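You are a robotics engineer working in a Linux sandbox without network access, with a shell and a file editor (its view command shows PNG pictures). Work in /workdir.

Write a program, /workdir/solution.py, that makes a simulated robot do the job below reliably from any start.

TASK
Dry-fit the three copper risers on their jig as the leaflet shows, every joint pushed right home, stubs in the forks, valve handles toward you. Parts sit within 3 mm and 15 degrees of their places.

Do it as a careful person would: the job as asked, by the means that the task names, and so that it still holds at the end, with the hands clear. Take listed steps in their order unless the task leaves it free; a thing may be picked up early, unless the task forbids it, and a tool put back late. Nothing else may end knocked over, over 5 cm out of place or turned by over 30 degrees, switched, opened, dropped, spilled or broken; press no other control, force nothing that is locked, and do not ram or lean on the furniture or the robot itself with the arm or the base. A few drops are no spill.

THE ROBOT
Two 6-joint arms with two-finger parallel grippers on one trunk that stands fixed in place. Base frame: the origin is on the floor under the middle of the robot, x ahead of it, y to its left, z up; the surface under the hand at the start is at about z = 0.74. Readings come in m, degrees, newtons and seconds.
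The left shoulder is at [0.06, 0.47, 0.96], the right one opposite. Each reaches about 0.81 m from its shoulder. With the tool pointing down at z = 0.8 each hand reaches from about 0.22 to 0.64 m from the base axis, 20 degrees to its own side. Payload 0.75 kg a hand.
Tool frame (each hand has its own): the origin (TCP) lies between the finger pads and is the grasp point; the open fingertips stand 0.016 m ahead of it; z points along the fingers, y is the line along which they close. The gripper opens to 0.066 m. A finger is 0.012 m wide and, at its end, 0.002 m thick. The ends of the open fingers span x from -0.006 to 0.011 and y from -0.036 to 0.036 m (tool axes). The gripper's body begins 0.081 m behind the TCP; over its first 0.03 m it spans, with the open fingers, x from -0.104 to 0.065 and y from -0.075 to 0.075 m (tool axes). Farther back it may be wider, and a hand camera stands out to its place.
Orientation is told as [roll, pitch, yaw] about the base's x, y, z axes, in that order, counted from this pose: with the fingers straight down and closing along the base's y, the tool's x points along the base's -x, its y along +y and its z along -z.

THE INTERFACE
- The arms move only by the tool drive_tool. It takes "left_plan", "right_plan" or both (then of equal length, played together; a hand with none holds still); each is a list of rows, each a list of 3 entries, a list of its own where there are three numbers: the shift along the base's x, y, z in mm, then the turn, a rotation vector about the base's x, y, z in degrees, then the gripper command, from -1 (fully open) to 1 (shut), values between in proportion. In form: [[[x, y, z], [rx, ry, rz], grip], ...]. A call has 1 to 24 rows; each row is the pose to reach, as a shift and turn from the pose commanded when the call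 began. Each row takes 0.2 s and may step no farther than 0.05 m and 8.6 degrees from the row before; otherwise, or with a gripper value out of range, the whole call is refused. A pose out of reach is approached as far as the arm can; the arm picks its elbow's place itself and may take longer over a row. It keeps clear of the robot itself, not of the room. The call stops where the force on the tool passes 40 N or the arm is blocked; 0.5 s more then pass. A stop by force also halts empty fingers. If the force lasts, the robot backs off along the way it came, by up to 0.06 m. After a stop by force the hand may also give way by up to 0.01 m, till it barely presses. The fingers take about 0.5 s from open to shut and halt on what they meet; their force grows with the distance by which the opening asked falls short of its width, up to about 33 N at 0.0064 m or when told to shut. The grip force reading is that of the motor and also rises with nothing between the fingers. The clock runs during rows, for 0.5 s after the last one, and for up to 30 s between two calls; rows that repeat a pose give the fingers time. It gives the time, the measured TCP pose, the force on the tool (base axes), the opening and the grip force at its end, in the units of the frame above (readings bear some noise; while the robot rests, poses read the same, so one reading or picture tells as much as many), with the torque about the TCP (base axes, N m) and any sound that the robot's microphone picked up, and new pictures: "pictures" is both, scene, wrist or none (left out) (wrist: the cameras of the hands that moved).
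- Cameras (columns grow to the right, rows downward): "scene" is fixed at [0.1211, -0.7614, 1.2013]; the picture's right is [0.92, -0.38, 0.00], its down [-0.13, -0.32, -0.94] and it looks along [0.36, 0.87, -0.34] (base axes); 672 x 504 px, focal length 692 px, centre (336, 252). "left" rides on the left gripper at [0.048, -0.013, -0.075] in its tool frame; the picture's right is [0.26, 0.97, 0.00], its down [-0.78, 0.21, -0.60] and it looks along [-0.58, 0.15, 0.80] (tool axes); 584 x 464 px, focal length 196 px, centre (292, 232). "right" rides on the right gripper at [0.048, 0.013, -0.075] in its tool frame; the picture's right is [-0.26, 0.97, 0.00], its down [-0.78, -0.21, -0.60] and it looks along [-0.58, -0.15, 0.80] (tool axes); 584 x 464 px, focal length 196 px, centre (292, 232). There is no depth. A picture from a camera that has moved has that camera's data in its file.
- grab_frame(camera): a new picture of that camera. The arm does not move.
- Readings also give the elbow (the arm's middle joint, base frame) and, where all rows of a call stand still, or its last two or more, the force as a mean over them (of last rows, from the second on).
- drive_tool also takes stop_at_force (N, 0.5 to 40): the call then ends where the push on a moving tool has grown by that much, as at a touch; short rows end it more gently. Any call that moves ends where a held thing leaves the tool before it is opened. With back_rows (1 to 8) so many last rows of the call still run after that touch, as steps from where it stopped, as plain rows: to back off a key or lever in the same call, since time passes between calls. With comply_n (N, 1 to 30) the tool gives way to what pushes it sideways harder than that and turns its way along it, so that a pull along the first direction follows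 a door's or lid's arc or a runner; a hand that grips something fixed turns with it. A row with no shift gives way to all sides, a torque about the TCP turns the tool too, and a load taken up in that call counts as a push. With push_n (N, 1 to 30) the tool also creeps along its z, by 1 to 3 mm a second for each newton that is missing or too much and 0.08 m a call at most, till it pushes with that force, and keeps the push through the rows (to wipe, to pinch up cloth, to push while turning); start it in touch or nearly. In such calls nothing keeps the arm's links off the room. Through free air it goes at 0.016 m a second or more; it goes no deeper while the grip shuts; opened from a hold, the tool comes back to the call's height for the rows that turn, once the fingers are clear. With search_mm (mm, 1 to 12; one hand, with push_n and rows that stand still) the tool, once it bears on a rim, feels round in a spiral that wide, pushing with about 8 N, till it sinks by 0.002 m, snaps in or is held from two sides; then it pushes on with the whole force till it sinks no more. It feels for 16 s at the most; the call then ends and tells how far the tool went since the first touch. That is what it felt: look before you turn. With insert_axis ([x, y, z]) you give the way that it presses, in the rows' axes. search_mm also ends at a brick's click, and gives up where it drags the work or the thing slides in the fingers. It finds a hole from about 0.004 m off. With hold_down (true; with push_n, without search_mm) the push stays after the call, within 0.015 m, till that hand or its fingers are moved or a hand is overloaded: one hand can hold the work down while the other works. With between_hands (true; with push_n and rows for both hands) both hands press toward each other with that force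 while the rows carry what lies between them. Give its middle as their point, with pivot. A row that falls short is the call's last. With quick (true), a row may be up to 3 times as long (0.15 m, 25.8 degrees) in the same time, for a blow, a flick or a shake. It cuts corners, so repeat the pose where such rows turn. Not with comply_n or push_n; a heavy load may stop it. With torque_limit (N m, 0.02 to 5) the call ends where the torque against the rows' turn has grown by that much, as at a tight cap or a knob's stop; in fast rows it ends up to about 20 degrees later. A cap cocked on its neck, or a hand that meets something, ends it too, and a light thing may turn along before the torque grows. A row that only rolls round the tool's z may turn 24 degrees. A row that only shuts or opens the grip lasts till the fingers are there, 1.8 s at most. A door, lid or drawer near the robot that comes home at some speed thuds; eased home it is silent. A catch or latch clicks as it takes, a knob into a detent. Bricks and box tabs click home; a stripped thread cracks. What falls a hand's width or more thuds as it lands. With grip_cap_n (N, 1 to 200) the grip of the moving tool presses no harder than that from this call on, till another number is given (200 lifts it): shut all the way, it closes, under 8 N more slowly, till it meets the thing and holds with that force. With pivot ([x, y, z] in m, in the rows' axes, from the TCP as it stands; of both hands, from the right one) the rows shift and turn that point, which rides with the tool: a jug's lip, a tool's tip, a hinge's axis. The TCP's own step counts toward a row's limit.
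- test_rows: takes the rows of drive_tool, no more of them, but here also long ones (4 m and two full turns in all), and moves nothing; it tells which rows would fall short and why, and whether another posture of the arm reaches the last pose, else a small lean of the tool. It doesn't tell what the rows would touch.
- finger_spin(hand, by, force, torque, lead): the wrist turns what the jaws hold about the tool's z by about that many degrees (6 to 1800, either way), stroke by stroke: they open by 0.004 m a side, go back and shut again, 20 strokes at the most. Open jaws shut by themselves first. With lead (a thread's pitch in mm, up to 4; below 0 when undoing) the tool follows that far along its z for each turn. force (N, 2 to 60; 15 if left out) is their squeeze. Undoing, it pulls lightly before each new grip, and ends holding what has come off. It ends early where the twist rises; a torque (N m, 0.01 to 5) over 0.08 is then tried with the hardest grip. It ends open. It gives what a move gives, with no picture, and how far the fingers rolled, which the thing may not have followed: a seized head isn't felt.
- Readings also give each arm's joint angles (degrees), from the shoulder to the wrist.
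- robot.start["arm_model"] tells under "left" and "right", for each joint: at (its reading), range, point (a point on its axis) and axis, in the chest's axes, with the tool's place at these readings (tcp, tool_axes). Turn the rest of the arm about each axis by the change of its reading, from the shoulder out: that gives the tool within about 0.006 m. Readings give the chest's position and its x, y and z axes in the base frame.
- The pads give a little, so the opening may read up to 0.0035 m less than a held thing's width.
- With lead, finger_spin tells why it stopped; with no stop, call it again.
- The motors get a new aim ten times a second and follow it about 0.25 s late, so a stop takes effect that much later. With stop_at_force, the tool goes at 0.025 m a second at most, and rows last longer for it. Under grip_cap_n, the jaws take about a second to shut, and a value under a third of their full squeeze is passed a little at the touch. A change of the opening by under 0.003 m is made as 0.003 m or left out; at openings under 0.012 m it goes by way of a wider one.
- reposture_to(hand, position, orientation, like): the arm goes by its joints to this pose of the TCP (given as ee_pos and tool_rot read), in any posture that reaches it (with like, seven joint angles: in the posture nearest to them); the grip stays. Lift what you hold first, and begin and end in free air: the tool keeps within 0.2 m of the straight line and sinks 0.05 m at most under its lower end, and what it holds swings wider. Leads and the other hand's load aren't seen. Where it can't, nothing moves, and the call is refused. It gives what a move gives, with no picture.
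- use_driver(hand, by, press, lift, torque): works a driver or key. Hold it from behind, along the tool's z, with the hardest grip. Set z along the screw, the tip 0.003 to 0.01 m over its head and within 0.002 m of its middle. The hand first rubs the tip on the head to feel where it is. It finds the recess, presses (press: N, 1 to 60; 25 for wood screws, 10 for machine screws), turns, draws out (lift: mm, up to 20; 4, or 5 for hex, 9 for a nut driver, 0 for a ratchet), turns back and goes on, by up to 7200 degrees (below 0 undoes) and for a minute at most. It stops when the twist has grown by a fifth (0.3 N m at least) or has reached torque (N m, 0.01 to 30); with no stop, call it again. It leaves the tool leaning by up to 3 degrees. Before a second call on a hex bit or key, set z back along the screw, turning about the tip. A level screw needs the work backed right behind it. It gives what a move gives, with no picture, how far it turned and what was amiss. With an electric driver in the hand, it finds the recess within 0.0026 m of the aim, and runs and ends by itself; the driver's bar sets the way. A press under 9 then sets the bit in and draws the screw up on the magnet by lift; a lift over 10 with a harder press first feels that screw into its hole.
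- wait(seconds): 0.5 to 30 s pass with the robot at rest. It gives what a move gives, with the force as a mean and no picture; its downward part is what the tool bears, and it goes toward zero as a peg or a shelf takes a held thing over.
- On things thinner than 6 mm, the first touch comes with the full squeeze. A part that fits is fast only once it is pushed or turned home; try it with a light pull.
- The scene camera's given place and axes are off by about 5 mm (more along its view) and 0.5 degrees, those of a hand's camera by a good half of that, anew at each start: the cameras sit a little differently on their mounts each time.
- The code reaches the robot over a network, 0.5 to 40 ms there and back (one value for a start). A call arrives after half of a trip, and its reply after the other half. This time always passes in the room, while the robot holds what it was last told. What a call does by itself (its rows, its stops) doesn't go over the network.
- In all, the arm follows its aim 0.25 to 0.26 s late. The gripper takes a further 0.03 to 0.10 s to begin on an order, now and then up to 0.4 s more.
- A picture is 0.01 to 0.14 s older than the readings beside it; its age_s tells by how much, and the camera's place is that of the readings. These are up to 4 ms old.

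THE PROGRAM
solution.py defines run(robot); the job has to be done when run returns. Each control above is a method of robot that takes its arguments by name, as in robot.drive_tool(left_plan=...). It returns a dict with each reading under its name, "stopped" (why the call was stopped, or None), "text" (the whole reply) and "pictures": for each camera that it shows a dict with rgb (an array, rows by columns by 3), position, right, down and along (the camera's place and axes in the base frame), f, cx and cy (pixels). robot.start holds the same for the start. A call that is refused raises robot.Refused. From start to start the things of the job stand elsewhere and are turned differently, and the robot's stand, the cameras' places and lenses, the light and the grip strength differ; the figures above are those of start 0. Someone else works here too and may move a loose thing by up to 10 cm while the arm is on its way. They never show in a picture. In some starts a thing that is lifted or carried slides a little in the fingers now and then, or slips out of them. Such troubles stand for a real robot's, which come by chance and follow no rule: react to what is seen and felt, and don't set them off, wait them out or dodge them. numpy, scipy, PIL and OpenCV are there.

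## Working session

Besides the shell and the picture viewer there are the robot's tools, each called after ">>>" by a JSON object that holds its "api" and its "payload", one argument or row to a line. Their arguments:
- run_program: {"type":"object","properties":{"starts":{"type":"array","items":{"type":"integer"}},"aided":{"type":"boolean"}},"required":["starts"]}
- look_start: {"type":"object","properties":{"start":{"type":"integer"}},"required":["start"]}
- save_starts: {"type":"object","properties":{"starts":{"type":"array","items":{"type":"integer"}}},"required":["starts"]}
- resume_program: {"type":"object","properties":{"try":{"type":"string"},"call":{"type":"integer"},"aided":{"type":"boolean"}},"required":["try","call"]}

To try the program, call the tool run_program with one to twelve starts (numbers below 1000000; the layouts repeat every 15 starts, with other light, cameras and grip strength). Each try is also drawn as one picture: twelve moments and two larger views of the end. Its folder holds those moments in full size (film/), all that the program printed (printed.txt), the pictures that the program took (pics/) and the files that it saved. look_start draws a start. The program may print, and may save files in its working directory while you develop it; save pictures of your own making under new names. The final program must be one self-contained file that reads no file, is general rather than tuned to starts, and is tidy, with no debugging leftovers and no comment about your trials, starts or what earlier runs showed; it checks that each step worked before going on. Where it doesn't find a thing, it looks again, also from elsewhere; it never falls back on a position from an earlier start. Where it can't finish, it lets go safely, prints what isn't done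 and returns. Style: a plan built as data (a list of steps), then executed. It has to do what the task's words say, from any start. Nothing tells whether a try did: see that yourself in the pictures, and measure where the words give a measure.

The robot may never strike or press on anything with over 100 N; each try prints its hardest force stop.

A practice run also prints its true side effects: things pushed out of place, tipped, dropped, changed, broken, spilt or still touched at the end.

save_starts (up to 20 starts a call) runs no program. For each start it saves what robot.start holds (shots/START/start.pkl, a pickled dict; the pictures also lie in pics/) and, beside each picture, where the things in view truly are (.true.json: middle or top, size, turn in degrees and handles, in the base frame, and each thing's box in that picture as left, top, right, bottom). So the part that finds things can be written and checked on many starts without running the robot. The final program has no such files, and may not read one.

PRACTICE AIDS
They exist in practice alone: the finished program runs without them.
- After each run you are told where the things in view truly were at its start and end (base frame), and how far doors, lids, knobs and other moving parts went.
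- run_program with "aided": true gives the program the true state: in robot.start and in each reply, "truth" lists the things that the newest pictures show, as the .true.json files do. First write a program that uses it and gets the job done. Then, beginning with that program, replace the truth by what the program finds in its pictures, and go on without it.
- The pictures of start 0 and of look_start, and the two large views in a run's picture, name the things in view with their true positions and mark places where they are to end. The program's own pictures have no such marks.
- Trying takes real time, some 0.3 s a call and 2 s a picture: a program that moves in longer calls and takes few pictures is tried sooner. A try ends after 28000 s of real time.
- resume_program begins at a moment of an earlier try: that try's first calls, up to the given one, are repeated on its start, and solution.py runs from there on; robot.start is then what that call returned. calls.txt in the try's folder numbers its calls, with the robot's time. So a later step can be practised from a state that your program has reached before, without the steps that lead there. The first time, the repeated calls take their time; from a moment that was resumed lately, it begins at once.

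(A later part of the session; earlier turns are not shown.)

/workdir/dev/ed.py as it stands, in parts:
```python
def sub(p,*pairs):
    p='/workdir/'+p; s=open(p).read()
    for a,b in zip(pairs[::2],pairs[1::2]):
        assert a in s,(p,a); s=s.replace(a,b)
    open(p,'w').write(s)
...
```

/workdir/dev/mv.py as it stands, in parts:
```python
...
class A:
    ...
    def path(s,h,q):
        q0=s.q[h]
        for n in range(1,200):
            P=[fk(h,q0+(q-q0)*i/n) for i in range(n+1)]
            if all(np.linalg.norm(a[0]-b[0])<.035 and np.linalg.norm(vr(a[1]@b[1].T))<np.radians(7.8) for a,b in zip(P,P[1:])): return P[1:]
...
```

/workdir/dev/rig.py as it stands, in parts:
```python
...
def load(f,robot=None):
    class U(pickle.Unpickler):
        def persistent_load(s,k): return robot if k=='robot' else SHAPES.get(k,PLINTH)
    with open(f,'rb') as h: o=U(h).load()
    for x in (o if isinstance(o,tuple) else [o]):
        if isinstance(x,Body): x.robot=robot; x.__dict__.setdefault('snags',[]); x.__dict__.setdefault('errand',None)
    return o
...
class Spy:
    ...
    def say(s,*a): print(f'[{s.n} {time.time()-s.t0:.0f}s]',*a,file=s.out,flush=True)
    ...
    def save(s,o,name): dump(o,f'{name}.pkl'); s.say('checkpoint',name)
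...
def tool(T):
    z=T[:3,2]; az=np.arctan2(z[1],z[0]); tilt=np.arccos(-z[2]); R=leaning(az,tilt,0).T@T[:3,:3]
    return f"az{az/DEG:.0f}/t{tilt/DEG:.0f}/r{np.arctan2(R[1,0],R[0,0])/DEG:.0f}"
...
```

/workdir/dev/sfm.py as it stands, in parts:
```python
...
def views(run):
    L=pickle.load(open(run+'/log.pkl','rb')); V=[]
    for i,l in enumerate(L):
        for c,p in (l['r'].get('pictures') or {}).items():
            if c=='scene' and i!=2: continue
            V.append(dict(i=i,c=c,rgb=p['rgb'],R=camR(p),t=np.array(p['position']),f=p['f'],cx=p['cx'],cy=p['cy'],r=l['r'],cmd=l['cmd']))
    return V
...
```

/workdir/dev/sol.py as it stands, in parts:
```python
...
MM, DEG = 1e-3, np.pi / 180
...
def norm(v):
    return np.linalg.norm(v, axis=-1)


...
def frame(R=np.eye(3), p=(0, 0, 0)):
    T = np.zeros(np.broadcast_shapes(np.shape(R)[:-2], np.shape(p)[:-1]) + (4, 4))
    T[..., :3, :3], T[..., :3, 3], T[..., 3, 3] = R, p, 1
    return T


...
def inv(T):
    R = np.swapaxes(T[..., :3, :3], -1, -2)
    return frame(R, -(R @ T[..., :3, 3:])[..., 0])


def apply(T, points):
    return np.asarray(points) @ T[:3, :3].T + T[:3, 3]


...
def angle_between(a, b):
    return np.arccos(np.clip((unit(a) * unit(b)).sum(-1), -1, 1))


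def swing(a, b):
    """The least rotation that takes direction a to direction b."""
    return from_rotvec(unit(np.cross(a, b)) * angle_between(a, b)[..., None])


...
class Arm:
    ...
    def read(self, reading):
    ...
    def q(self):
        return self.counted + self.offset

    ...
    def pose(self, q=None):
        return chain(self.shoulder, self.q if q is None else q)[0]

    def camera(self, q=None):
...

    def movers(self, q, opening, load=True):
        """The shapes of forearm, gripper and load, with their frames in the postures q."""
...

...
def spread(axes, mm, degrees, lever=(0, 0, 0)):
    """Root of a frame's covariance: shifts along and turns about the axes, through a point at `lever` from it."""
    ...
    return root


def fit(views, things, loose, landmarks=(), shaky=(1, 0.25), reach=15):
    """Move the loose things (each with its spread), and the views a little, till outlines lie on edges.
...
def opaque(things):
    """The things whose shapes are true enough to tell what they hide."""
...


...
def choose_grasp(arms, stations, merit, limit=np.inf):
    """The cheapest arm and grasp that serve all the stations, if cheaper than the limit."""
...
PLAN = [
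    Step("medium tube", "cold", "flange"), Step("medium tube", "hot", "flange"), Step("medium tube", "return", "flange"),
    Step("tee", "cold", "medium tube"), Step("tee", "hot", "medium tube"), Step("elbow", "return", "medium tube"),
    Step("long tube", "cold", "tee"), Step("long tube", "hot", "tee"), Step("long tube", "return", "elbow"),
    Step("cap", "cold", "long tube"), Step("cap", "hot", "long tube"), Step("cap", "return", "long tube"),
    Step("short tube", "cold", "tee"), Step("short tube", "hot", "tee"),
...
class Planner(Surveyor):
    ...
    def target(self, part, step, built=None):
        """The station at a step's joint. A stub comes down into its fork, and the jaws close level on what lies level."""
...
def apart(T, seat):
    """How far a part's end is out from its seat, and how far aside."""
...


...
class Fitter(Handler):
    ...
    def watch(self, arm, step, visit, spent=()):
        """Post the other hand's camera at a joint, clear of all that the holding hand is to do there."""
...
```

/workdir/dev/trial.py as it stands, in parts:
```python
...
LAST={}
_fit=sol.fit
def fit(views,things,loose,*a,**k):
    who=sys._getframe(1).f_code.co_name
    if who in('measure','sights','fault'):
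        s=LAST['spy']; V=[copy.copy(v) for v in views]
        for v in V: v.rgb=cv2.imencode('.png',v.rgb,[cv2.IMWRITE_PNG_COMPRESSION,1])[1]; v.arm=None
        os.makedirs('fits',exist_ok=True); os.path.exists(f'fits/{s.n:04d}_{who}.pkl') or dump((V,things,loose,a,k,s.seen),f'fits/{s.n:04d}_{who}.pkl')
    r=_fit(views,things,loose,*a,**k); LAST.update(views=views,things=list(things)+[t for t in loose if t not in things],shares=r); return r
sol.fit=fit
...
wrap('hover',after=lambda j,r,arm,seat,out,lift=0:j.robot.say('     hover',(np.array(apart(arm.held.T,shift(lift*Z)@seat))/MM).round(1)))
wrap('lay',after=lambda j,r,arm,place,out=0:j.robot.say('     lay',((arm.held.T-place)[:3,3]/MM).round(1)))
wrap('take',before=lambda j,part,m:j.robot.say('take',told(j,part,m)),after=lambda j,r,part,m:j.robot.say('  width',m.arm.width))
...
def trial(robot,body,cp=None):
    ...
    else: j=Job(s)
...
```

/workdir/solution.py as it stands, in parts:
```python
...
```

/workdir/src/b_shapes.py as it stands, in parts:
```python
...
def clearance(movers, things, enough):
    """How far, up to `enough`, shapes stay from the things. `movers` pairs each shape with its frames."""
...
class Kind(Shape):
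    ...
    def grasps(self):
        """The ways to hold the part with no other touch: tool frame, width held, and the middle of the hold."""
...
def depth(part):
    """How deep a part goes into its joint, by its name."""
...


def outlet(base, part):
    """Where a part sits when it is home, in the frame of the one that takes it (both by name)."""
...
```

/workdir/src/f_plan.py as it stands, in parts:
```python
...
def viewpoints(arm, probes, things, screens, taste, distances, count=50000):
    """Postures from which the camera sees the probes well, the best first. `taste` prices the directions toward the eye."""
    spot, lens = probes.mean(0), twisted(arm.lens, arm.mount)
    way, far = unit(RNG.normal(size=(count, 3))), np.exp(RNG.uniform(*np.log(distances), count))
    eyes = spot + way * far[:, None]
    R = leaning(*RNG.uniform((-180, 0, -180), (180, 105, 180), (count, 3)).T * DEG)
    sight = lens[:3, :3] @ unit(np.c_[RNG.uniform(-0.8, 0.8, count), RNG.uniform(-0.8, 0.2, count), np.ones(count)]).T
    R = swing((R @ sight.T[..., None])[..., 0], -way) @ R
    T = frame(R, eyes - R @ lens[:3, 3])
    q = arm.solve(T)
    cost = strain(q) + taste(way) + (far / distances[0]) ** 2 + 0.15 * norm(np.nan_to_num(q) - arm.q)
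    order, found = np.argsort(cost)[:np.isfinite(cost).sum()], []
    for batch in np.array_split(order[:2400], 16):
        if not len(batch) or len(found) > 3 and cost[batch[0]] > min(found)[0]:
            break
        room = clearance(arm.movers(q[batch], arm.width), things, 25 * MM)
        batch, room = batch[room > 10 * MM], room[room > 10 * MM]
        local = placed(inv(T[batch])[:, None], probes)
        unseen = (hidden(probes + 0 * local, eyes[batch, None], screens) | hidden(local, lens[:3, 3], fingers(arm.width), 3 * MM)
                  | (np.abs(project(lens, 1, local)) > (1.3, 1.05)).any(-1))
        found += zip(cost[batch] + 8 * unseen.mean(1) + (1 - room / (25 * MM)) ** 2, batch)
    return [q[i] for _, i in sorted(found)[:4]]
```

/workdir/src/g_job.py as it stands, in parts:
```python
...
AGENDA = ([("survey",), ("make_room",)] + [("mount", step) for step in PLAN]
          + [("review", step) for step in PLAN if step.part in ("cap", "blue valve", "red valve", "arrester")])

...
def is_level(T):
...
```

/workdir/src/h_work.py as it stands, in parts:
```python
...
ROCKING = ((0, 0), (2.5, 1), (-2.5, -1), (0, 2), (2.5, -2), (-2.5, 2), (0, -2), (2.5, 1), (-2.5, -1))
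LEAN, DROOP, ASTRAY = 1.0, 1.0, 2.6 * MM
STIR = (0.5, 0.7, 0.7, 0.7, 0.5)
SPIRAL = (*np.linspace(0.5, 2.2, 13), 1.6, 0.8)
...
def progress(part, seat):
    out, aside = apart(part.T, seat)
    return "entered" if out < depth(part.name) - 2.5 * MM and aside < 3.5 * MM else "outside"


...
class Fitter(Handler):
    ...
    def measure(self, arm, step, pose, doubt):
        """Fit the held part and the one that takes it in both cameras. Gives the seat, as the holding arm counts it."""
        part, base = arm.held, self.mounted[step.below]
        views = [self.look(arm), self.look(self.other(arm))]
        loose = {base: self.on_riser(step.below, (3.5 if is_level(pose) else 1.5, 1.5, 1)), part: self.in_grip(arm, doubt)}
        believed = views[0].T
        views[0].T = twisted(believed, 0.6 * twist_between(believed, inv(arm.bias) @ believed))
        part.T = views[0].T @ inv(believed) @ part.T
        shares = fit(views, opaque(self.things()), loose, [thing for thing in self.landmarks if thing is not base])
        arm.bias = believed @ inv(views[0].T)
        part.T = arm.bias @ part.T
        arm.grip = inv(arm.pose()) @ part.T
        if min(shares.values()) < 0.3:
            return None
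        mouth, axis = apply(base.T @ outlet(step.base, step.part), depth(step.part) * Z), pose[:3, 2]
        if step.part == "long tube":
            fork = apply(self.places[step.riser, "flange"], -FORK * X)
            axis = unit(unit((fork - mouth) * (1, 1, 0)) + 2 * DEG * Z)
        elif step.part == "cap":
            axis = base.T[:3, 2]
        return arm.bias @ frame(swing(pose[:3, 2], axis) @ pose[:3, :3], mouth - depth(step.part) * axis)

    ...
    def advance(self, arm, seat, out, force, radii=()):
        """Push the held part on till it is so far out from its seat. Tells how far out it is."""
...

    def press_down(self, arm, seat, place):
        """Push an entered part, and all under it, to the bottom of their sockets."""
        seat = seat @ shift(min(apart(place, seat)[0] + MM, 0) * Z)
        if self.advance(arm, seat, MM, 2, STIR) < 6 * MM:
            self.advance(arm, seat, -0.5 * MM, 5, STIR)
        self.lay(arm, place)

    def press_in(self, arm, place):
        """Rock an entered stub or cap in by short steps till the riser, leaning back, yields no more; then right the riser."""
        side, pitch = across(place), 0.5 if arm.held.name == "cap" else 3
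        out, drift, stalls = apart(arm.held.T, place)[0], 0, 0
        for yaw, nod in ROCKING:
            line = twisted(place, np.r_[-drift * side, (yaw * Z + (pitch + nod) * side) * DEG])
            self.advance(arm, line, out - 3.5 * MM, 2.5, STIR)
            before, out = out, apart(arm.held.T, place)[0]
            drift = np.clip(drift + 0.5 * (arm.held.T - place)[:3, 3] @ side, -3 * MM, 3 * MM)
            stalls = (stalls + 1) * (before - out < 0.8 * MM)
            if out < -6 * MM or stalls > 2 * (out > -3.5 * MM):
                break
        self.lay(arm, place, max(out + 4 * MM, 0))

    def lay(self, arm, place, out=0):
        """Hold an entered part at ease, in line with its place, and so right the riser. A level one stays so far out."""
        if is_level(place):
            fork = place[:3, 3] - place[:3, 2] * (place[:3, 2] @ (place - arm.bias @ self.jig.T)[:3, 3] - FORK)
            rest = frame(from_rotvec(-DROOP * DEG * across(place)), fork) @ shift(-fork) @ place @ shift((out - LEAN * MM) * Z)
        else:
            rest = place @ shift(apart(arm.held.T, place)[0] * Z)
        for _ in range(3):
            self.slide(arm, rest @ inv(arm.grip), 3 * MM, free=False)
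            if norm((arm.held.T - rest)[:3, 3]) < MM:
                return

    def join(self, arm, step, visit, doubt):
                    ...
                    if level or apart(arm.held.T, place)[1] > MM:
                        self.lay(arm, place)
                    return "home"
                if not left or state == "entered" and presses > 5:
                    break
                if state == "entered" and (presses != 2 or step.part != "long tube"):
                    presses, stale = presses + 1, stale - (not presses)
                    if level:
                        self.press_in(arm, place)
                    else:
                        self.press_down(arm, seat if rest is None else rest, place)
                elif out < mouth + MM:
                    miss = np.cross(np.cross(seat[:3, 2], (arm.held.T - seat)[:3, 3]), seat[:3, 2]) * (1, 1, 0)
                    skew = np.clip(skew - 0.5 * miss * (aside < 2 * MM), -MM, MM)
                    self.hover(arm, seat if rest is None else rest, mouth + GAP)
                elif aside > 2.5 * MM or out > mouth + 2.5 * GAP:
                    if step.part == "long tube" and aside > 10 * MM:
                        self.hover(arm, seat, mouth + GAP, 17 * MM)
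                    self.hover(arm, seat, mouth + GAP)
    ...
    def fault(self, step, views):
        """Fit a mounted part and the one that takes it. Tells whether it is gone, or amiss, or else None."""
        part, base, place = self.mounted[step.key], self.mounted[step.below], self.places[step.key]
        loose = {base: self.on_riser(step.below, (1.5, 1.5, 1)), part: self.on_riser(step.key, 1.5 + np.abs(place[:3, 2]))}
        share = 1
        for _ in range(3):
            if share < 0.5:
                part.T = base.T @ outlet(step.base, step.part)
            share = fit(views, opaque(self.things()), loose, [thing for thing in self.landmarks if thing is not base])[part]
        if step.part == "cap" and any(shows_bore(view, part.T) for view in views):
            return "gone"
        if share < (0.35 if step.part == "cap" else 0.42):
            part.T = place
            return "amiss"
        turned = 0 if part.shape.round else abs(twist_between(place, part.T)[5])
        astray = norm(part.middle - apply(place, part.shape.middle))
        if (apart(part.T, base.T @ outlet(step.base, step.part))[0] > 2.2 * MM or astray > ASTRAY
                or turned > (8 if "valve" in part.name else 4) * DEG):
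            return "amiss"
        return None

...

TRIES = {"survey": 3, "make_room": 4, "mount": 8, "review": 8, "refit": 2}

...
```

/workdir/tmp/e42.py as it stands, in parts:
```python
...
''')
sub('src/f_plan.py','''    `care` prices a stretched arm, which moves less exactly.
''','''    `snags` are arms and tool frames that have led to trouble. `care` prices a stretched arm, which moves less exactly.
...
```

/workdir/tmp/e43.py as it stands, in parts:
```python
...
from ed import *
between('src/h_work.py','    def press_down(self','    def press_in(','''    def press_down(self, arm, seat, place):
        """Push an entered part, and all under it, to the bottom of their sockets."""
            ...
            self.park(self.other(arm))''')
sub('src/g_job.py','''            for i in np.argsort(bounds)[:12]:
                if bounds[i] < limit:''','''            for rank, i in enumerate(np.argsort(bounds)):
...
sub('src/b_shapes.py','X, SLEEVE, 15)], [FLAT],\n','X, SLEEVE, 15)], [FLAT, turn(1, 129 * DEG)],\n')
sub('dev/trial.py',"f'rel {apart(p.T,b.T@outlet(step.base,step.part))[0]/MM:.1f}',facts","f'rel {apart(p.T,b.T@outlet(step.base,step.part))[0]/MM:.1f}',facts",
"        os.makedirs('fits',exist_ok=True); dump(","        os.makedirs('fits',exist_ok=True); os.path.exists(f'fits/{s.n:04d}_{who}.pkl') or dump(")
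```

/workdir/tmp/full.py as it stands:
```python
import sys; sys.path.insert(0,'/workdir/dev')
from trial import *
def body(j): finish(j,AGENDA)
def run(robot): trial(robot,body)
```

```bash
cd /workdir && cat tmp/cat.py; python3 tmp/cat.py 1 runs/041_start13/0283_m.jpg runs/041_start13/0294_m.jpg runs/041_start13/0314_m.jpg; awk -F'[][ ]' '$2>=202 && $2<=258' runs/041_start13/exp.txt | cut -c1-250 | head -70
```

```text
import sys,cv2,numpy as np
W=int(sys.argv[1]); ims=[cv2.imread(f) for f in sys.argv[2:]]; H=min(i.shape[0] for i in ims); H=min(H,480)
ims=[cv2.resize(i,None,fx=H/i.shape[0],fy=H/i.shape[0],interpolation=cv2.INTER_AREA) for i in ims]
for i,f in zip(ims,sys.argv[2:]): cv2.putText(i,f.split('/')[-1][:12],(5,20),0,.7,(255,255,255),2)
rows=[np.hstack(ims[i:i+W]) for i in range(0,len(ims),W)]; w=max(r.shape[1] for r in rows)
cv2.imwrite('/workdir/tmp/m.png',np.vstack([np.pad(r,((0,0),(0,w-r.shape[1]),(0,0))) for r in rows]))
[202 471s]   fault None 0.55 0.72 elbo[0.0 -0.5 0.4|0 1 2] long[0.4 -0.4 0.2|-0 -1 -0] rel -0.1 medi(595,-80,797 t0 y58) elbo(585,-80,836 t91 y90) long(532,-80,845 t89 y83)
[202 471s] == mount return long tube -> [] clock 437 cpu 47 mem 486
[202 472s] take cap@[-266, -123] R c4.6 hold[0, 0, 11] d12 az130/t50/r0 > az7/t40/r-171
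[207 485s]   sight True 0.71 [-0.1  1.9 -1. ] [-0. -0.  0.] [ 328.2 -122.9  744.8] cap(330,-123,747 t0 y-115)
[211 494s]   width 0.0165
[214 510s]   watch d123 axis87 own87
[216 512s]   meas [ 3.8 -2.1 29. ] tilt 4 0.56 0.57 bias [-0.1  1.1 -0.5] slip [-0.6 -0.2 -0.7] [-2. -2.  2.] long[0.0 -0.3 -0.2|-0 -1 0] medi(595,-80,797 t0 y58) elbo(585,-80,836 t91 y90) long(532,-80,845 t89 y83) cap(462,-83,850 t89 y-90)
[219 520s]      hover [18.8  0.4]
[221 522s]   meas [ 0.1  0.2 18.4] tilt 2 0.58 0.53 bias [-0.2  1.1 -0.6] slip [-0.8 -0.1 -0.4] [-2. -4.  2.] long[-0.2 -0.3 -0.3|0 -1 0] medi(595,-80,797 t0 y58) elbo(585,-80,836 t91 y90) long(532,-80,845 t89 y83) cap(472,-81,846 t92 y-89)
[221 522s]      hover [18.4  0.2]
[222 526s]      push to 7.7 0.5N -> 9.0 aside 1.8 [-3.6, -2.2, 2.0]
[224 528s]   meas [-2.8 -0.6 10.6] tilt 0 0.50 0.41 bias [-0.2  1.  -0.6] slip [-0.9  0.1 -0.3] [-4. -4.  3.] long[1.5 0.6 0.7|0 -0 -1] medi(596,-80,798 t3 y58) elbo(588,-80,836 t92 y89) cap(481,-79,845 t94 y-89) long(535,-79,846 t90 y87)
[225 534s]      push to 5.7 2.5N -> 8.1 aside 2.0 [-0.8, 3.4, -3.5]
[226 540s]      push to 4.6 2.5N -> 4.0 aside 2.0 [0.2, 4.4, -2.8]
[227 548s]      push to 0.5 2.5N -> 3.6 aside 2.8 [-6.3, -3.9, 3.0]
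[228 554s]      push to -0.0 2.5N -> 2.0 aside 4.7 [-1.5, 3.4, -2.6]
[229 561s]      push to -1.6 2.5N -> 2.0 aside 3.5 [-4.2, -1.6, 3.0]
[230 568s]      push to -1.4 2.5N -> 1.5 aside 4.2 [-1.2, 2.9, -2.3]
[231 574s]      push to -2.2 2.5N -> 1.7 aside 3.6 [-8.2, -5.4, 1.6]
[232 579s]      push to -1.8 2.5N -> 0.8 aside 2.7 [-2.1, 1.7, -3.0]
[233 584s]      push to -2.6 2.5N -> 1.6 aside 3.6 [-4.0, -2.0, 1.6]
[236 592s]      lay [-5.2 -1.  -2.4]
[238 594s]   meas [-0.7  0.   4.5] tilt 3 0.37 0.52 bias [-0.4  1.  -0.1] slip [ 0.2  0.6 -2.1] [-4. -3.  3.] long[-1.0 -0.3 0.2|-0 -1 2] medi(595,-79,797 t1 y52) elbo(586,-79,838 t89 y91) cap(485,-81,844 t95 y-88) long(532,-80,846 t88 y73)
[239 599s]      push to 2.0 2.5N -> 1.5 aside 2.6 [0.2, 2.7, -3.2]
[240 603s]      push to -2.0 2.5N -> -0.6 aside 0.6 [-6.5, -1.6, 0.0]
[241 608s]      push to -4.1 2.5N -> -0.9 aside 2.1 [-6.7, -4.8, 2.0]
[242 613s]      push to -4.5 2.5N -> -2.4 aside 2.3 [-1.9, 2.8, -1.8]
[243 619s]      push to -6.0 2.5N -> -2.8 aside 1.2 [-8.0, -4.4, 3.3]
[244 625s]      push to -6.3 2.5N -> -4.7 aside 0.2 [-6.6, -3.0, 2.9]
[245 630s]      push to -8.2 2.5N -> -6.0 aside 0.4 [-5.0, -2.5, 2.5]
[248 638s]      lay [ 1.9 -1.7 -1. ]
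[250 640s]   meas [-1.1  0.6 -0.3] tilt 2 0.62 0.42 bias [-0.3  0.9 -0.1] slip [-0.2  0.3 -1.9] [-4. -4.  3.] long[1.3 -0.4 0.4|-0 -1 3] medi(596,-79,797 t2 y52) elbo(586,-78,837 t90 y91) cap(492,-81,844 t92 y-87) long(533,-80,845 t89 y84)
[253 648s]      lay [ 0.6 -1.4 -1.3]
[258 654s]   fault amiss 0.62 0.30 long[-2.3 -1.4 -1.7|0 -5 2] cap[0.0 0.0 0.0|0 0 0] rel -2.7 medi(594,-80,798 t2 y51) elbo(582,-80,839 t86 y91) cap(485,-82,839 t96 y-90) long(528,-81,843 t84 y65)
[258 654s] == mount return cap -> ['review'] clock 561 cpu 53 mem 486
```

View /workdir/tmp/m.png

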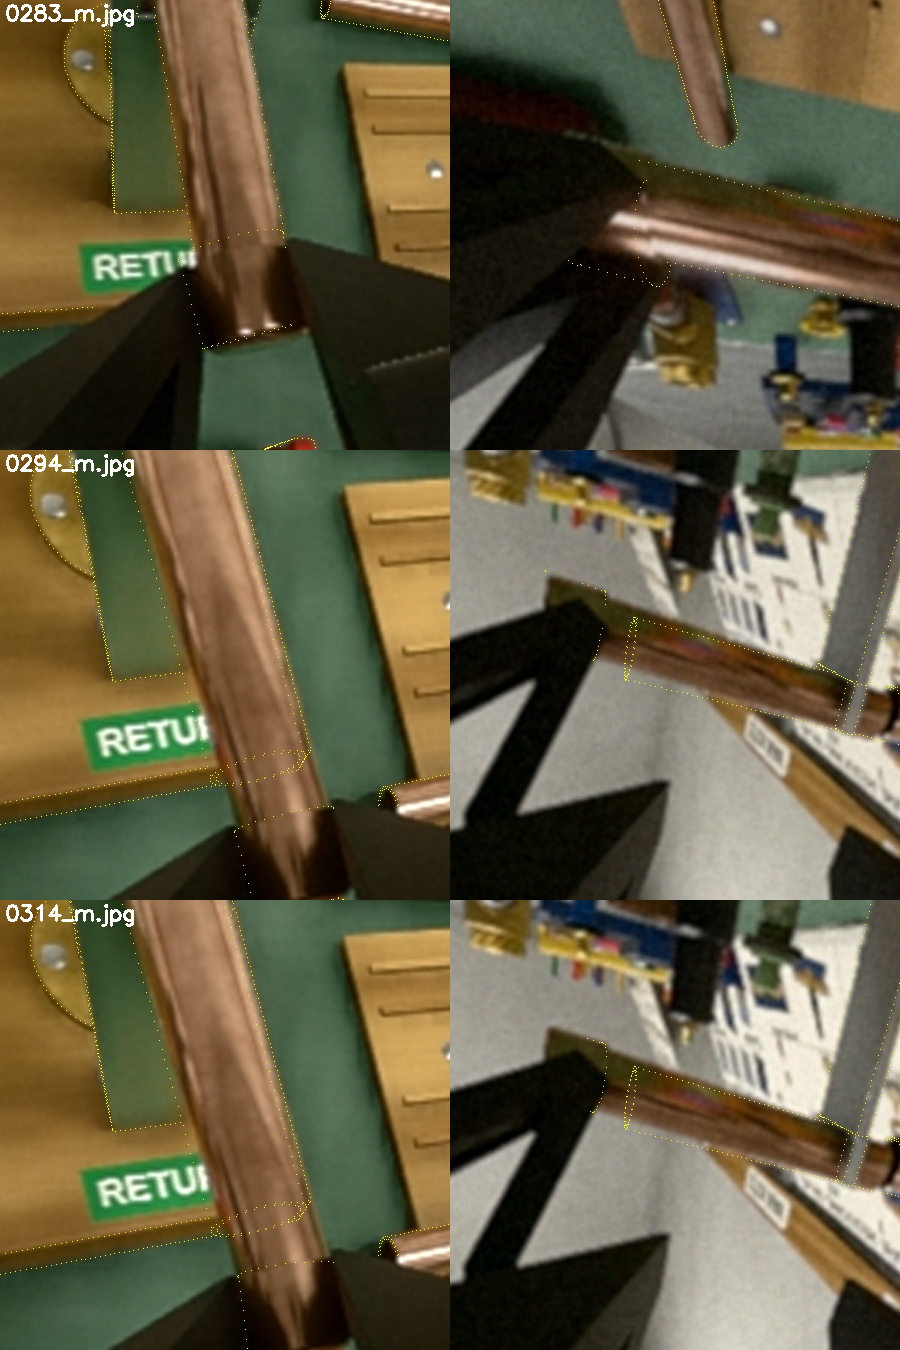

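```bash
cd /workdir && cat > tmp/calls.py <<'EOF'
import sys,pickle,numpy as np
log=pickle.load(open(f'/workdir/runs/{sys.argv[1]}/log.pkl','rb')); a,b=int(sys.argv[2]),int(sys.argv[3]); h=sys.argv[4]
for i in range(a-1,b):
    n,k,r=log[i]
    T=[t for t in r.get('truth') or [] if any(w in t['name'] for w in sys.argv[5:]) and t['centre'][2]>.78]
    print(i+1,n,{x:len(y) if isinstance(y,list) else y for x,y in k.items()},r.get(h+'_ee_pos'),r.get(h+'_tool_rot'),r.get(h+'_width'),r.get(h+'_wrist_force'),[(np.array(t['centre'])*1e3).round().tolist() for t in T])
EOF
python3 tmp/calls.py 041_start13 245 259 right cap
```

```text
245 drive_tool {'right_plan': 16} [0.481, -0.0738, 0.8526] [-9.4, 44.3, 178.6] 0.0165 [-5.0, -2.5, 2.5] [[496.0, -80.0, 845.0]]
246 drive_tool {'right_plan': 10} [0.4767, -0.075, 0.852] [-10.8, 44.1, 178.3] 0.0165 [1.7, 2.6, -1.8] [[492.0, -81.0, 845.0]]
247 drive_tool {'right_plan': 7} [0.4762, -0.0754, 0.851] [-10.5, 44.1, 178.7] 0.0165 [-0.3, 0.3, -2.0] [[491.0, -81.0, 844.0]]
248 drive_tool {'right_plan': 8} [0.4768, -0.0756, 0.8517] [-10.7, 44.1, 178.4] 0.0165 [2.4, 1.6, -1.1] [[492.0, -81.0, 844.0]]
249 grab_frame {'camera': 'right'} None None None None [[492.0, -81.0, 844.0]]
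250 grab_frame {'camera': 'left'} None None None None [[492.0, -81.0, 844.0]]
251 drive_tool {'right_plan': 9} [0.4752, -0.0751, 0.8515] [-11.0, 45.8, 177.5] 0.0165 [1.7, 2.2, -1.5] [[491.0, -81.0, 845.0]]
252 drive_tool {'right_plan': 6} [0.4756, -0.0755, 0.8512] [-11.2, 45.6, 177.2] 0.0165 [1.3, 1.8, -0.9] [[491.0, -82.0, 844.0]]
253 drive_tool {'right_plan': 7} [0.4753, -0.0755, 0.851] [-10.8, 45.7, 177.7] 0.0165 [0.4, -0.1, -0.6] [[491.0, -81.0, 844.0]]
254 drive_tool {'right_plan': 3} [0.4752, -0.0756, 0.851] [-11.1, 45.6, 177.4] 0.0165 [0.6, 1.6, -1.9] [[491.0, -82.0, 844.0]]
255 drive_tool {'right_plan': 2} [0.475, -0.0762, 0.8509] [-11.0, 45.5, 177.3] 0.0295 [1.0, 1.6, -1.6] [[485.0, -82.0, 839.0]]
256 drive_tool {'right_plan': 11} [0.4459, -0.0812, 0.8787] [-10.5, 45.8, 177.9] 0.0295 [1.5, 3.6, -0.4] [[485.0, -82.0, 839.0]]
257 grab_frame {'camera': 'right'} None None None None [[485.0, -82.0, 839.0]]
258 grab_frame {'camera': 'left'} None None None None [[485.0, -82.0, 839.0]]
259 drive_tool {'right_plan': 24} [0.3963, -0.4513, 1.1129] [-9.0, -19.3, 15.5] 0.0295 [1.1, -0.7, -1.0] [[485.0, -82.0, 839.0]]
```

```bash
cd /workdir && cat > tmp/w1.py <<'EOF'
import sys; sys.path.insert(0,'/workdir/dev')
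from rig import *
run='041_start13'
log=pickle.load(open(f'/workdir/runs/{run}/log.pkl','rb'))
j=load(f'/workdir/runs/{run}/cp0274.pkl')
V,things,loose,a,k,seen=load(f'/workdir/runs/{run}/fits/0296_measure.pkl')
r=[x[2] for x in log[:296] if 'left_ee_pos' in x[2]][-1]
for arm in j.arms: arm.read(r); print(arm.name,(arm.q/DEG).round(),arm.width,arm.pose()[:3,3])
for t in j.things()+j.right.things():
    c=clearance(j.left.movers(j.left.q[None],j.left.width),[t],.05)[0]
    if c<.05: print(t.name,c)
step=[s for s in PLAN if s.key==('return','cap')][0]
part=j.mounted[step.key]
move=choose_grasp(j.arms,[j.target(part,step)],part.shape.joining); arm,visit=move.arm,move.visits[0]
j.loose.append(j.mounted.pop(step.key)); arm.held=part; arm.grasp=move.grasp; arm.grip=inv(part.shape.grasps.tool[move.grasp]); part.T=arm.pose()@arm.grip
rt=sol.route
def route(arm,goal,things,berth):
    t=time.time(); p=rt(arm,goal,things,berth); print('  route',(goal/DEG).round(),berth,p is not None,f'{time.time()-t:.1f}'); return p
sol.route=route
j.move=lambda *a:None
for i in range(4):
    try: j.watch(arm,step,visit,[j.left.camera()[:3,3]]); print('ok')
    except Trouble as t: print(t)
EOF
OMP_NUM_THREADS=1 python3 tmp/w1.py
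```

```text
left [ -35.   49.   91. -131.   55.  154.] 0.0294 [0.49 0.02 0.86]
right [  58.   48.   66.  -46.   71. -109.] 0.0164 [ 0.46 -0.08  0.84]
jig 0.013708759290301523
furniture 0.03212753594819487
furniture 0.041907386209483866
short tube 0.012822050105931817
arrester 0.011987484175346053
medium tube 0.04485805936480593
medium tube 0.03826471010745619
right 0.012611472336868781
right 0.03716095228423063
the left arm finds no clear way
  route [ -37.   49.   88. -130.   39.   94.] 0.028 True 0.2
ok
the left arm finds no clear way
the left arm finds no clear way
```

```bash
cd /workdir && cat > tmp/cm.py <<'EOF'
import sys,glob; sys.path.insert(0,'/workdir/dev')
from rig import *
def loadfit(f):
    V,things,loose,a,k,seen=load(f)
    for v in V: v.rgb=cv2.imdecode(v.rgb,1)
    return V,things,loose,a,k,seen
rows=[]
for run in sys.argv[1:]:
  for f in sorted(glob.glob(f'/workdir/runs/{run}/fits/*_measure.pkl')):
    V,things,loose,a,k,seen=loadfit(f)
    base,part=list(loose)
    if part.name!='cap': continue
    tr=lambda n,p:min((np.array(t['centre']) for t in seen if n in t['name']),key=lambda c:norm(c-p.middle))
    tc,tb=tr('end cap',part),tr('long cut',base)
    trueout=(norm(tc-tb)/MM-41.05)
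    if trueout>11: continue
    s=fit(V,things,loose,*a,**k); seat=base.T@outlet('long tube','cap')
    out,aside=apart(part.T,seat); e1=((part.middle-base.middle)-(tc-tb))/MM; s1=s[part]; tilt=angle_between(part.T[:3,2],seat[:3,2])/DEG
    part.T=frame(swing(part.T[:3,2],seat[:3,2])@part.T[:3,:3],apply(seat,out*Z))
    s2=fit(V,things,{part:spread(part.T[:3,:3],(0.4,0.4,2),1.5)},shaky=(.01,.01))[part]
    e2=((part.middle-base.middle)-(tc-tb))/MM; o2,a2=apart(part.T,seat)
    print(run[4:],f[-16:-12],f'true {trueout:5.1f} base {s[base]:.2f} | out {out/MM:5.1f} aside {aside/MM:4.1f} t{tilt:3.0f} sh {s1:.2f}',e1.round(1),f'| out {o2/MM:5.1f} aside {a2/MM:4.1f} sh {s2:.2f}',e2.round(1),flush=True)
    rows.append((s1,s2,norm(e1),norm(e2),out/MM-trueout,o2/MM-trueout,s[base],aside/MM))
np.save(f'/workdir/tmp/cm_{sys.argv[1]}.npy',rows)
EOF
(OMP_NUM_THREADS=1 python3 tmp/cm.py 041_start13 041_start10 041_start2 > tmp/cm1.txt &  OMP_NUM_THREADS=1 python3 tmp/cm.py 041_start3 041_start5 041_start8 > tmp/cm2.txt; wait); wc -l tmp/cm?.txt; python3 - <<'EOF'
import numpy as np
R=np.vstack([np.load('/workdir/tmp/cm_041_start13.npy'),np.load('/workdir/tmp/cm_041_start3.npy')]); R=R[R[:,6]>.3]
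np.set_printoptions(precision=2,suppress=True)
print(len(R)); print(np.percentile(R,[2,10,50,90,98],axis=0)); print((R[:,0]<.3).sum(),(R[:,1]<.3).sum())
EOF
cat tmp/cm?.txt | awk '{for(i=1;i<=NF;i++) if($i=="aside"){ if($(i+1)>2.2) print; break}}' | cut -c1-170 | head -40
```

```text
   97 tmp/cm1.txt
   82 tmp/cm2.txt
  179 total
167
[[ 0.    0.32  0.59  0.37 -3.69 -2.79  0.36  0.13]
 [ 0.34  0.39  0.94  0.7  -1.86 -1.85  0.47  0.35]
 [ 0.52  0.52  2.01  1.49 -0.51 -0.65  0.65  1.25]
 [ 0.64  0.65 12.39 12.64 12.27 12.45  0.75  3.12]
 [ 0.71  0.69 19.65 19.55 19.43 19.46  0.82  5.24]]
12 2
start13 0283 true   1.1 base 0.58 | out   1.8 aside  5.1 t 10 sh 0.35 [-0.8  2.3  3.9] | out   1.5 aside  0.2 sh 0.40 [-0.4  0.5  0.1]
start13 0289 true   5.3 base 0.26 | out  21.4 aside  2.7 t  2 sh 0.29 [-16.2  -0.2  -1.2] | out  22.4 aside  0.3 sh 0.43 [-17.3   1.2   1.4]
start13 0291 true   5.3 base 0.28 | out  19.9 aside  3.9 t  2 sh 0.49 [-14.4  -1.   -2.9] | out  20.0 aside  0.2 sh 0.42 [-14.9   0.2   1. ]
start13 0294 true   5.4 base 0.28 | out  22.1 aside  4.2 t  2 sh 0.54 [-16.7  -1.2  -1.5] | out  22.4 aside  0.2 sh 0.46 [-17.2   1.5   1.7]
start13 0296 true   5.4 base 0.30 | out  22.4 aside  3.9 t  4 sh 0.52 [-17.   -1.3  -1.4] | out  22.8 aside  0.2 sh 0.45 [-17.6   1.4   1.2]
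start13 0298 true   5.4 base 0.28 | out  22.3 aside  4.0 t  5 sh 0.52 [-16.9  -1.2  -1.1] | out  22.4 aside  0.1 sh 0.43 [-17.2   1.4   1.8]
start13 0300 true   5.4 base 0.28 | out  24.5 aside  2.9 t  6 sh 0.52 [-19.1  -0.9  -1.1] | out  24.6 aside  0.4 sh 0.44 [-19.4   1.5  -0.1]
start13 0302 true   5.4 base 0.29 | out  23.7 aside  3.3 t  7 sh 0.56 [-18.2  -1.   -1.1] | out  23.7 aside  0.2 sh 0.40 [-18.5   1.5   0.4]
start13 0304 true   5.4 base 0.28 | out  22.0 aside  3.8 t  8 sh 0.52 [-16.6  -0.8  -1.2] | out  22.2 aside  0.1 sh 0.40 [-17.1   1.1   1.6]
start13 0306 true   5.4 base 0.30 | out  23.6 aside  4.6 t  8 sh 0.47 [-18.1  -2.3  -1. ] | out  23.6 aside  0.2 sh 0.37 [-18.3   1.4   0.2]
start13 0308 true   5.4 base 0.28 | out  22.3 aside  4.0 t  8 sh 0.53 [-16.9  -0.8  -1.3] | out  22.6 aside  0.1 sh 0.39 [-17.5   1.3   1.7]
start13 0310 true   5.4 base 0.28 | out  22.0 aside  4.0 t  8 sh 0.51 [-16.5  -0.8  -1.2] | out  22.0 aside  0.1 sh 0.43 [-16.9   1.4   1.5]
start13 0312 true   5.4 base 0.29 | out  22.2 aside  3.9 t  8 sh 0.54 [-16.8  -0.7  -1.4] | out  22.4 aside  0.2 sh 0.37 [-17.3   1.    1.9]
start13 0314 true   5.4 base 0.30 | out  22.5 aside  4.0 t  8 sh 0.60 [-17.  -1.  -1.] | out  22.5 aside  0.2 sh 0.36 [-17.4   1.1   1.3]
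start13 0321 true   4.2 base 0.40 | out  15.2 aside  4.2 t  3 sh 0.46 [-11.   -1.1  -1.3] | out  15.5 aside  0.1 sh 0.32 [-11.5   1.4   2.4]
start13 0372 true  -0.0 base 0.45 | out  -0.3 aside  4.2 t  4 sh 0.55 [ 0.1  0.1 -2.1] | out  -0.7 aside  0.2 sh 0.39 [0.6 0.2 2.3]
start13 0379 true   0.1 base 0.36 | out   8.1 aside  7.3 t  7 sh 0.46 [-8.5 -0.7  1.3] | out   9.6 aside  0.2 sh 0.37 [-9.5  3.2 -5.8]
start13 0388 true  -0.0 base 0.64 | out  -0.1 aside  4.1 t  4 sh 0.10 [-0.1  1.9 -3.1] | out  -0.6 aside  0.4 sh 0.51 [ 0.6 -0.6  0.4]
start13 0390 true  -0.0 base 0.63 | out   0.5 aside  8.3 t  3 sh 0.23 [-0.9  2.8 -6. ] | out  -0.4 aside  0.1 sh 0.45 [ 0.4 -0.1  1.7]
start13 0395 true  -0.0 base 0.61 | out  -0.6 aside  3.5 t  4 sh 0.19 [ 0.5  1.7 -3.8] | out  -0.9 aside  0.1 sh 0.49 [ 0.9 -0.3 -0.9]
start13 0427 true  -0.0 base 0.37 | out   1.2 aside  3.4 t  6 sh 0.49 [-1.2  1.2 -3.4] | out   0.5 aside  0.1 sh 0.50 [-0.5  0.9  0.6]
start13 0532 true  -0.0 base 0.52 | out  -0.0 aside  3.9 t  6 sh 0.59 [ 0.  -1.1 -2.9] | out   0.7 aside  0.0 sh 0.60 [-0.7  1.   1.2]
start13 0539 true   0.1 base 0.43 | out   9.9 aside  4.1 t  3 sh 0.53 [-10.    0.5  -0.1] | out   9.9 aside  0.1 sh 0.36 [-9.9  0.6 -4.4]
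start13 0542 true   0.1 base 0.55 | out  19.6 aside  2.9 t  2 sh 0.65 [-19.6   1.1  -2. ] | out  19.6 aside  0.1 sh 0.50 [-19.5  -0.7   0.4]
start13 0545 true   1.2 base 0.38 | out  15.8 aside  2.9 t  0 sh 0.56 [-14.7  -0.2   0.5] | out  15.6 aside  0.0 sh 0.41 [-14.6  -0.5  -2.5]
start13 0560 true  -0.0 base 0.57 | out  -0.8 aside  2.8 t  1 sh 0.34 [ 0.7  0.8 -2.6] | out  -1.0 aside  0.4 sh 0.57 [1.  0.3 0.1]
start13 0610 true  -0.0 base 0.69 | out  -0.3 aside  2.3 t  2 sh 0.38 [ 0.4  0.2 -3.2] | out  -0.9 aside  0.1 sh 0.49 [ 0.8 -0.3 -0.9]
start10 0243 true   1.1 base 0.49 | out   2.6 aside  4.2 t 11 sh 0.70 [-1.5 -0.9 -2.5] | out   2.7 aside  0.3 sh 0.48 [-1.7 -1.1  3. ]
start10 0283 true  -0.0 base 0.65 | out  -1.9 aside  3.1 t  1 sh 0.00 [ 1.8 -0.6 -3.1] | out  -1.4 aside  0.1 sh 0.38 [ 1.4 -0.1  0.1]
start10 0285 true  -0.0 base 0.63 | out  -1.0 aside  2.4 t  1 sh 0.34 [ 0.9 -0.5 -2.4] | out  -0.4 aside  0.1 sh 0.66 [ 0.4 -0.1 -0.3]
start10 0357 true   0.0 base 0.73 | out   0.5 aside  3.1 t  4 sh 0.46 [-0.6  0.8 -0.3] | out  -0.2 aside  0.4 sh 0.35 [ 0.2 -0.8  2.4]
start2 0227 true   6.0 base 0.69 | out   7.5 aside  3.1 t  1 sh 0.50 [-1.5  0.8  2.2] | out   7.2 aside  0.1 sh 0.50 [-1.3  0.1 -0.5]
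start2 0236 true  -0.0 base 0.70 | out  -0.1 aside  2.3 t  1 sh 0.50 [-0.   0.1  1.3] | out  -0.5 aside  0.3 sh 0.54 [ 0.5  0.1 -1.3]
start2 0257 true  -0.0 base 0.73 | out  -0.0 aside  3.5 t  2 sh 0.36 [-0.1 -1.3  1.7] | out  -0.8 aside  0.3 sh 0.48 [ 0.8  0.6 -0.8]
start2 0345 true   1.0 base 0.57 | out  -1.1 aside  3.1 t  2 sh 0.27 [ 2.  -2.6  0.1] | out  -0.7 aside  0.2 sh 0.57 [ 1.7  0.5 -0.5]
start3 0311 true   1.0 base 0.67 | out  -5.0 aside  6.7 t  7 sh 0.51 [ 5.8 -1.1  6.4] | out  -2.5 aside  0.2 sh 0.33 [ 3.5 -1.   0.3]
start3 0328 true  10.4 base 0.52 | out  11.7 aside  2.4 t  7 sh 0.53 [-1.6 -1.4  4.7] | out  12.3 aside  0.2 sh 0.42 [-2.3 -1.3  3.4]
start3 0332 true  10.6 base 0.53 | out  16.6 aside  5.3 t  5 sh 0.45 [-6.7 -1.3  2.5] | out  14.7 aside  0.1 sh 0.27 [-4.7 -3.1  8.1]
start3 0536 true  -0.0 base 0.68 | out  -0.3 aside  2.7 t  2 sh 0.62 [ 0.3  0.3 -2. ] | out  -1.0 aside  0.1 sh 0.53 [ 1.  -0.5  0.5]
start5 0361 true   1.1 base 0.58 | out  -1.5 aside  4.7 t 11 sh 0.46 [ 2.5 -0.6 -1.9] | out  -0.9 aside  0.0 sh 0.39 [ 1.9 -2.7  3.5]
```

```bash
cd /workdir && rm -rf tmp/src_041 && cp -r src tmp/src_041 && cat > tmp/e1.py <<'EOF'
import sys; sys.path.insert(0,'/workdir/dev')
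from ed import *
sub('src/f_plan.py','''    for batch in np.array_split(order[:2400], 16):
''','''    for batch in np.array_split(order[:1500], 10) + np.array_split(order[1500::5], 10):
''')
sub('src/h_work.py',
'''LEAN, DROOP, ASTRAY = 1.0, 1.0, 2.6 * MM
''','''# How far a stub is left pushed back (mm) and dipped (degrees). An elbow is too light to hold its stub up unless it leans back.
POISE = {"cold": (1, 1), "hot": (1, 1), "return": (2.7, 1.5)}
''',
'''    return "entered" if out < depth(part.name) - 2.5 * MM and aside < 3.5 * MM else "outside"
''','''    sunk = depth(part.name) - out
    return "entered" if sunk > 2.5 * MM and aside < max(3.5 * MM, 0.7 * sunk) else "outside"
''',
'''        arm.bias = believed @ inv(views[0].T)
''','''        socket = base.T @ outlet(step.base, step.part)
        if step.part == "cap" and progress(part, socket) == "entered":
            part.T = frame(swing(part.T[:3, 2], socket[:3, 2]) @ part.T[:3, :3], apply(socket, apart(part.T, socket)[0] * Z))
            shares |= fit(views, opaque(self.things()), {part: spread(part.T[:3, :3], (0.4, 0.4, 2), 1.5)}, shaky=(0.01, 0.01))
        arm.bias = believed @ inv(views[0].T)
''',
'''apply(base.T @ outlet(step.base, step.part), depth(step.part) * Z), pose[:3, 2]''','''apply(socket, depth(step.part) * Z), pose[:3, 2]''',
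'''    def press_down(self, arm, seat, place):''','''    def press_down(self, arm, step, seat, place):''',
'''            self.advance(arm, seat, -0.5 * MM, 5, STIR)
        self.lay(arm, place)''','''            self.advance(arm, seat, -0.5 * MM, 5, STIR)
        self.lay(arm, step, place)''',
'''    def press_in(self, arm, place):''','''    def press_in(self, arm, step, place):''',
'''0.5 if arm.held.name == "cap" else 3''','''0.5 if step.part == "cap" else 3''',
'''        self.lay(arm, place, max(out + 4 * MM, 0))''','''        self.lay(arm, step, place, max(out + 4 * MM, 0))''',
'''    def lay(self, arm, place, out=0):''','''    def lay(self, arm, step, place, out=0):''',
'''        if is_level(place):
            fork =''','''        if is_level(place):
            lean, dip = POISE[step.riser]
            fork =''',
'''-DROOP * DEG''','''-dip * DEG''','''(out - LEAN * MM)''','''(out - lean * MM)''',
'''                        self.lay(arm, place)
''','''                        self.lay(arm, step, place)
''',
'''self.press_in(arm, place)''','''self.press_in(arm, step, place)''',
'''self.press_down(arm, seat if''','''self.press_down(arm, step, seat if''',
'''astray > ASTRAY
                or turned''','''astray > (2.6 if step.part == "cap" else 2.2) * MM
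                or turned''',
'''"refit": 2}''','''"refit": 3}''')
sub('src/g_job.py','''for step in PLAN if step.part in ("cap", "blue valve", "red valve", "arrester")])''','''for step in sorted(PLAN, key=lambda step: step.riser)
             if step.part in ("cap", "blue valve", "red valve", "arrester")])''')
sub('dev/trial.py',"lambda j,r,arm,place,out=0:j.robot.say('     lay'","lambda j,r,arm,step,place,out=0:j.robot.say('     lay'",
"if who in('measure','sights','fault'):","if who in('measure','sights','fault') and len(loose)+(who=='sights')>1:",
"r=_fit(views,things,loose,*a,**k); LAST.update(views=views,things=list(things)+[t for t in loose if t not in things],shares=r); return r",
"r=_fit(views,things,loose,*a,**k); LAST.update(views=views,things=list(things)+[t for t in loose if t not in things],shares={**LAST['shares'],**r} if who=='measure' and len(loose)==1 else r); return r")
EOF
python3 tmp/e1.py && python3 build.py && OMP_NUM_THREADS=1 python3 tmp/w1.py | tail -8; grep -n "astray\|POISE" src/h_work.py
```

```text
  route [-34.  55.  45. -70.  63.  36.] 0.028 True 0.2
ok
  route [-36.  56.  43. -37.  80. 129.] 0.028 True 0.4
ok
  route [-35.  47.  63. -53.  34. -82.] 0.028 True 0.3
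ok
  route [-32.  60.  40. -71.  54. -36.] 0.028 True 0.3
ok
115:POISE = {"cold": (1, 1), "hot": (1, 1), "return": (2.7, 1.5)}
244:            lean, dip = POISE[step.riser]
329:        astray = norm(part.middle - apply(place, part.shape.middle))
330:        if (apart(part.T, base.T @ outlet(step.base, step.part))[0] > 2.2 * MM or astray > (2.6 if step.part == "cap" else 2.2) * MM
```

```bash
cd /workdir && cp tmp/full.py solution.py && df -h /workdir | tail -1 && du -sh runs
```

```text
/dev/vda        252G  5.7G   76G   7% /
3.7G	runs
```

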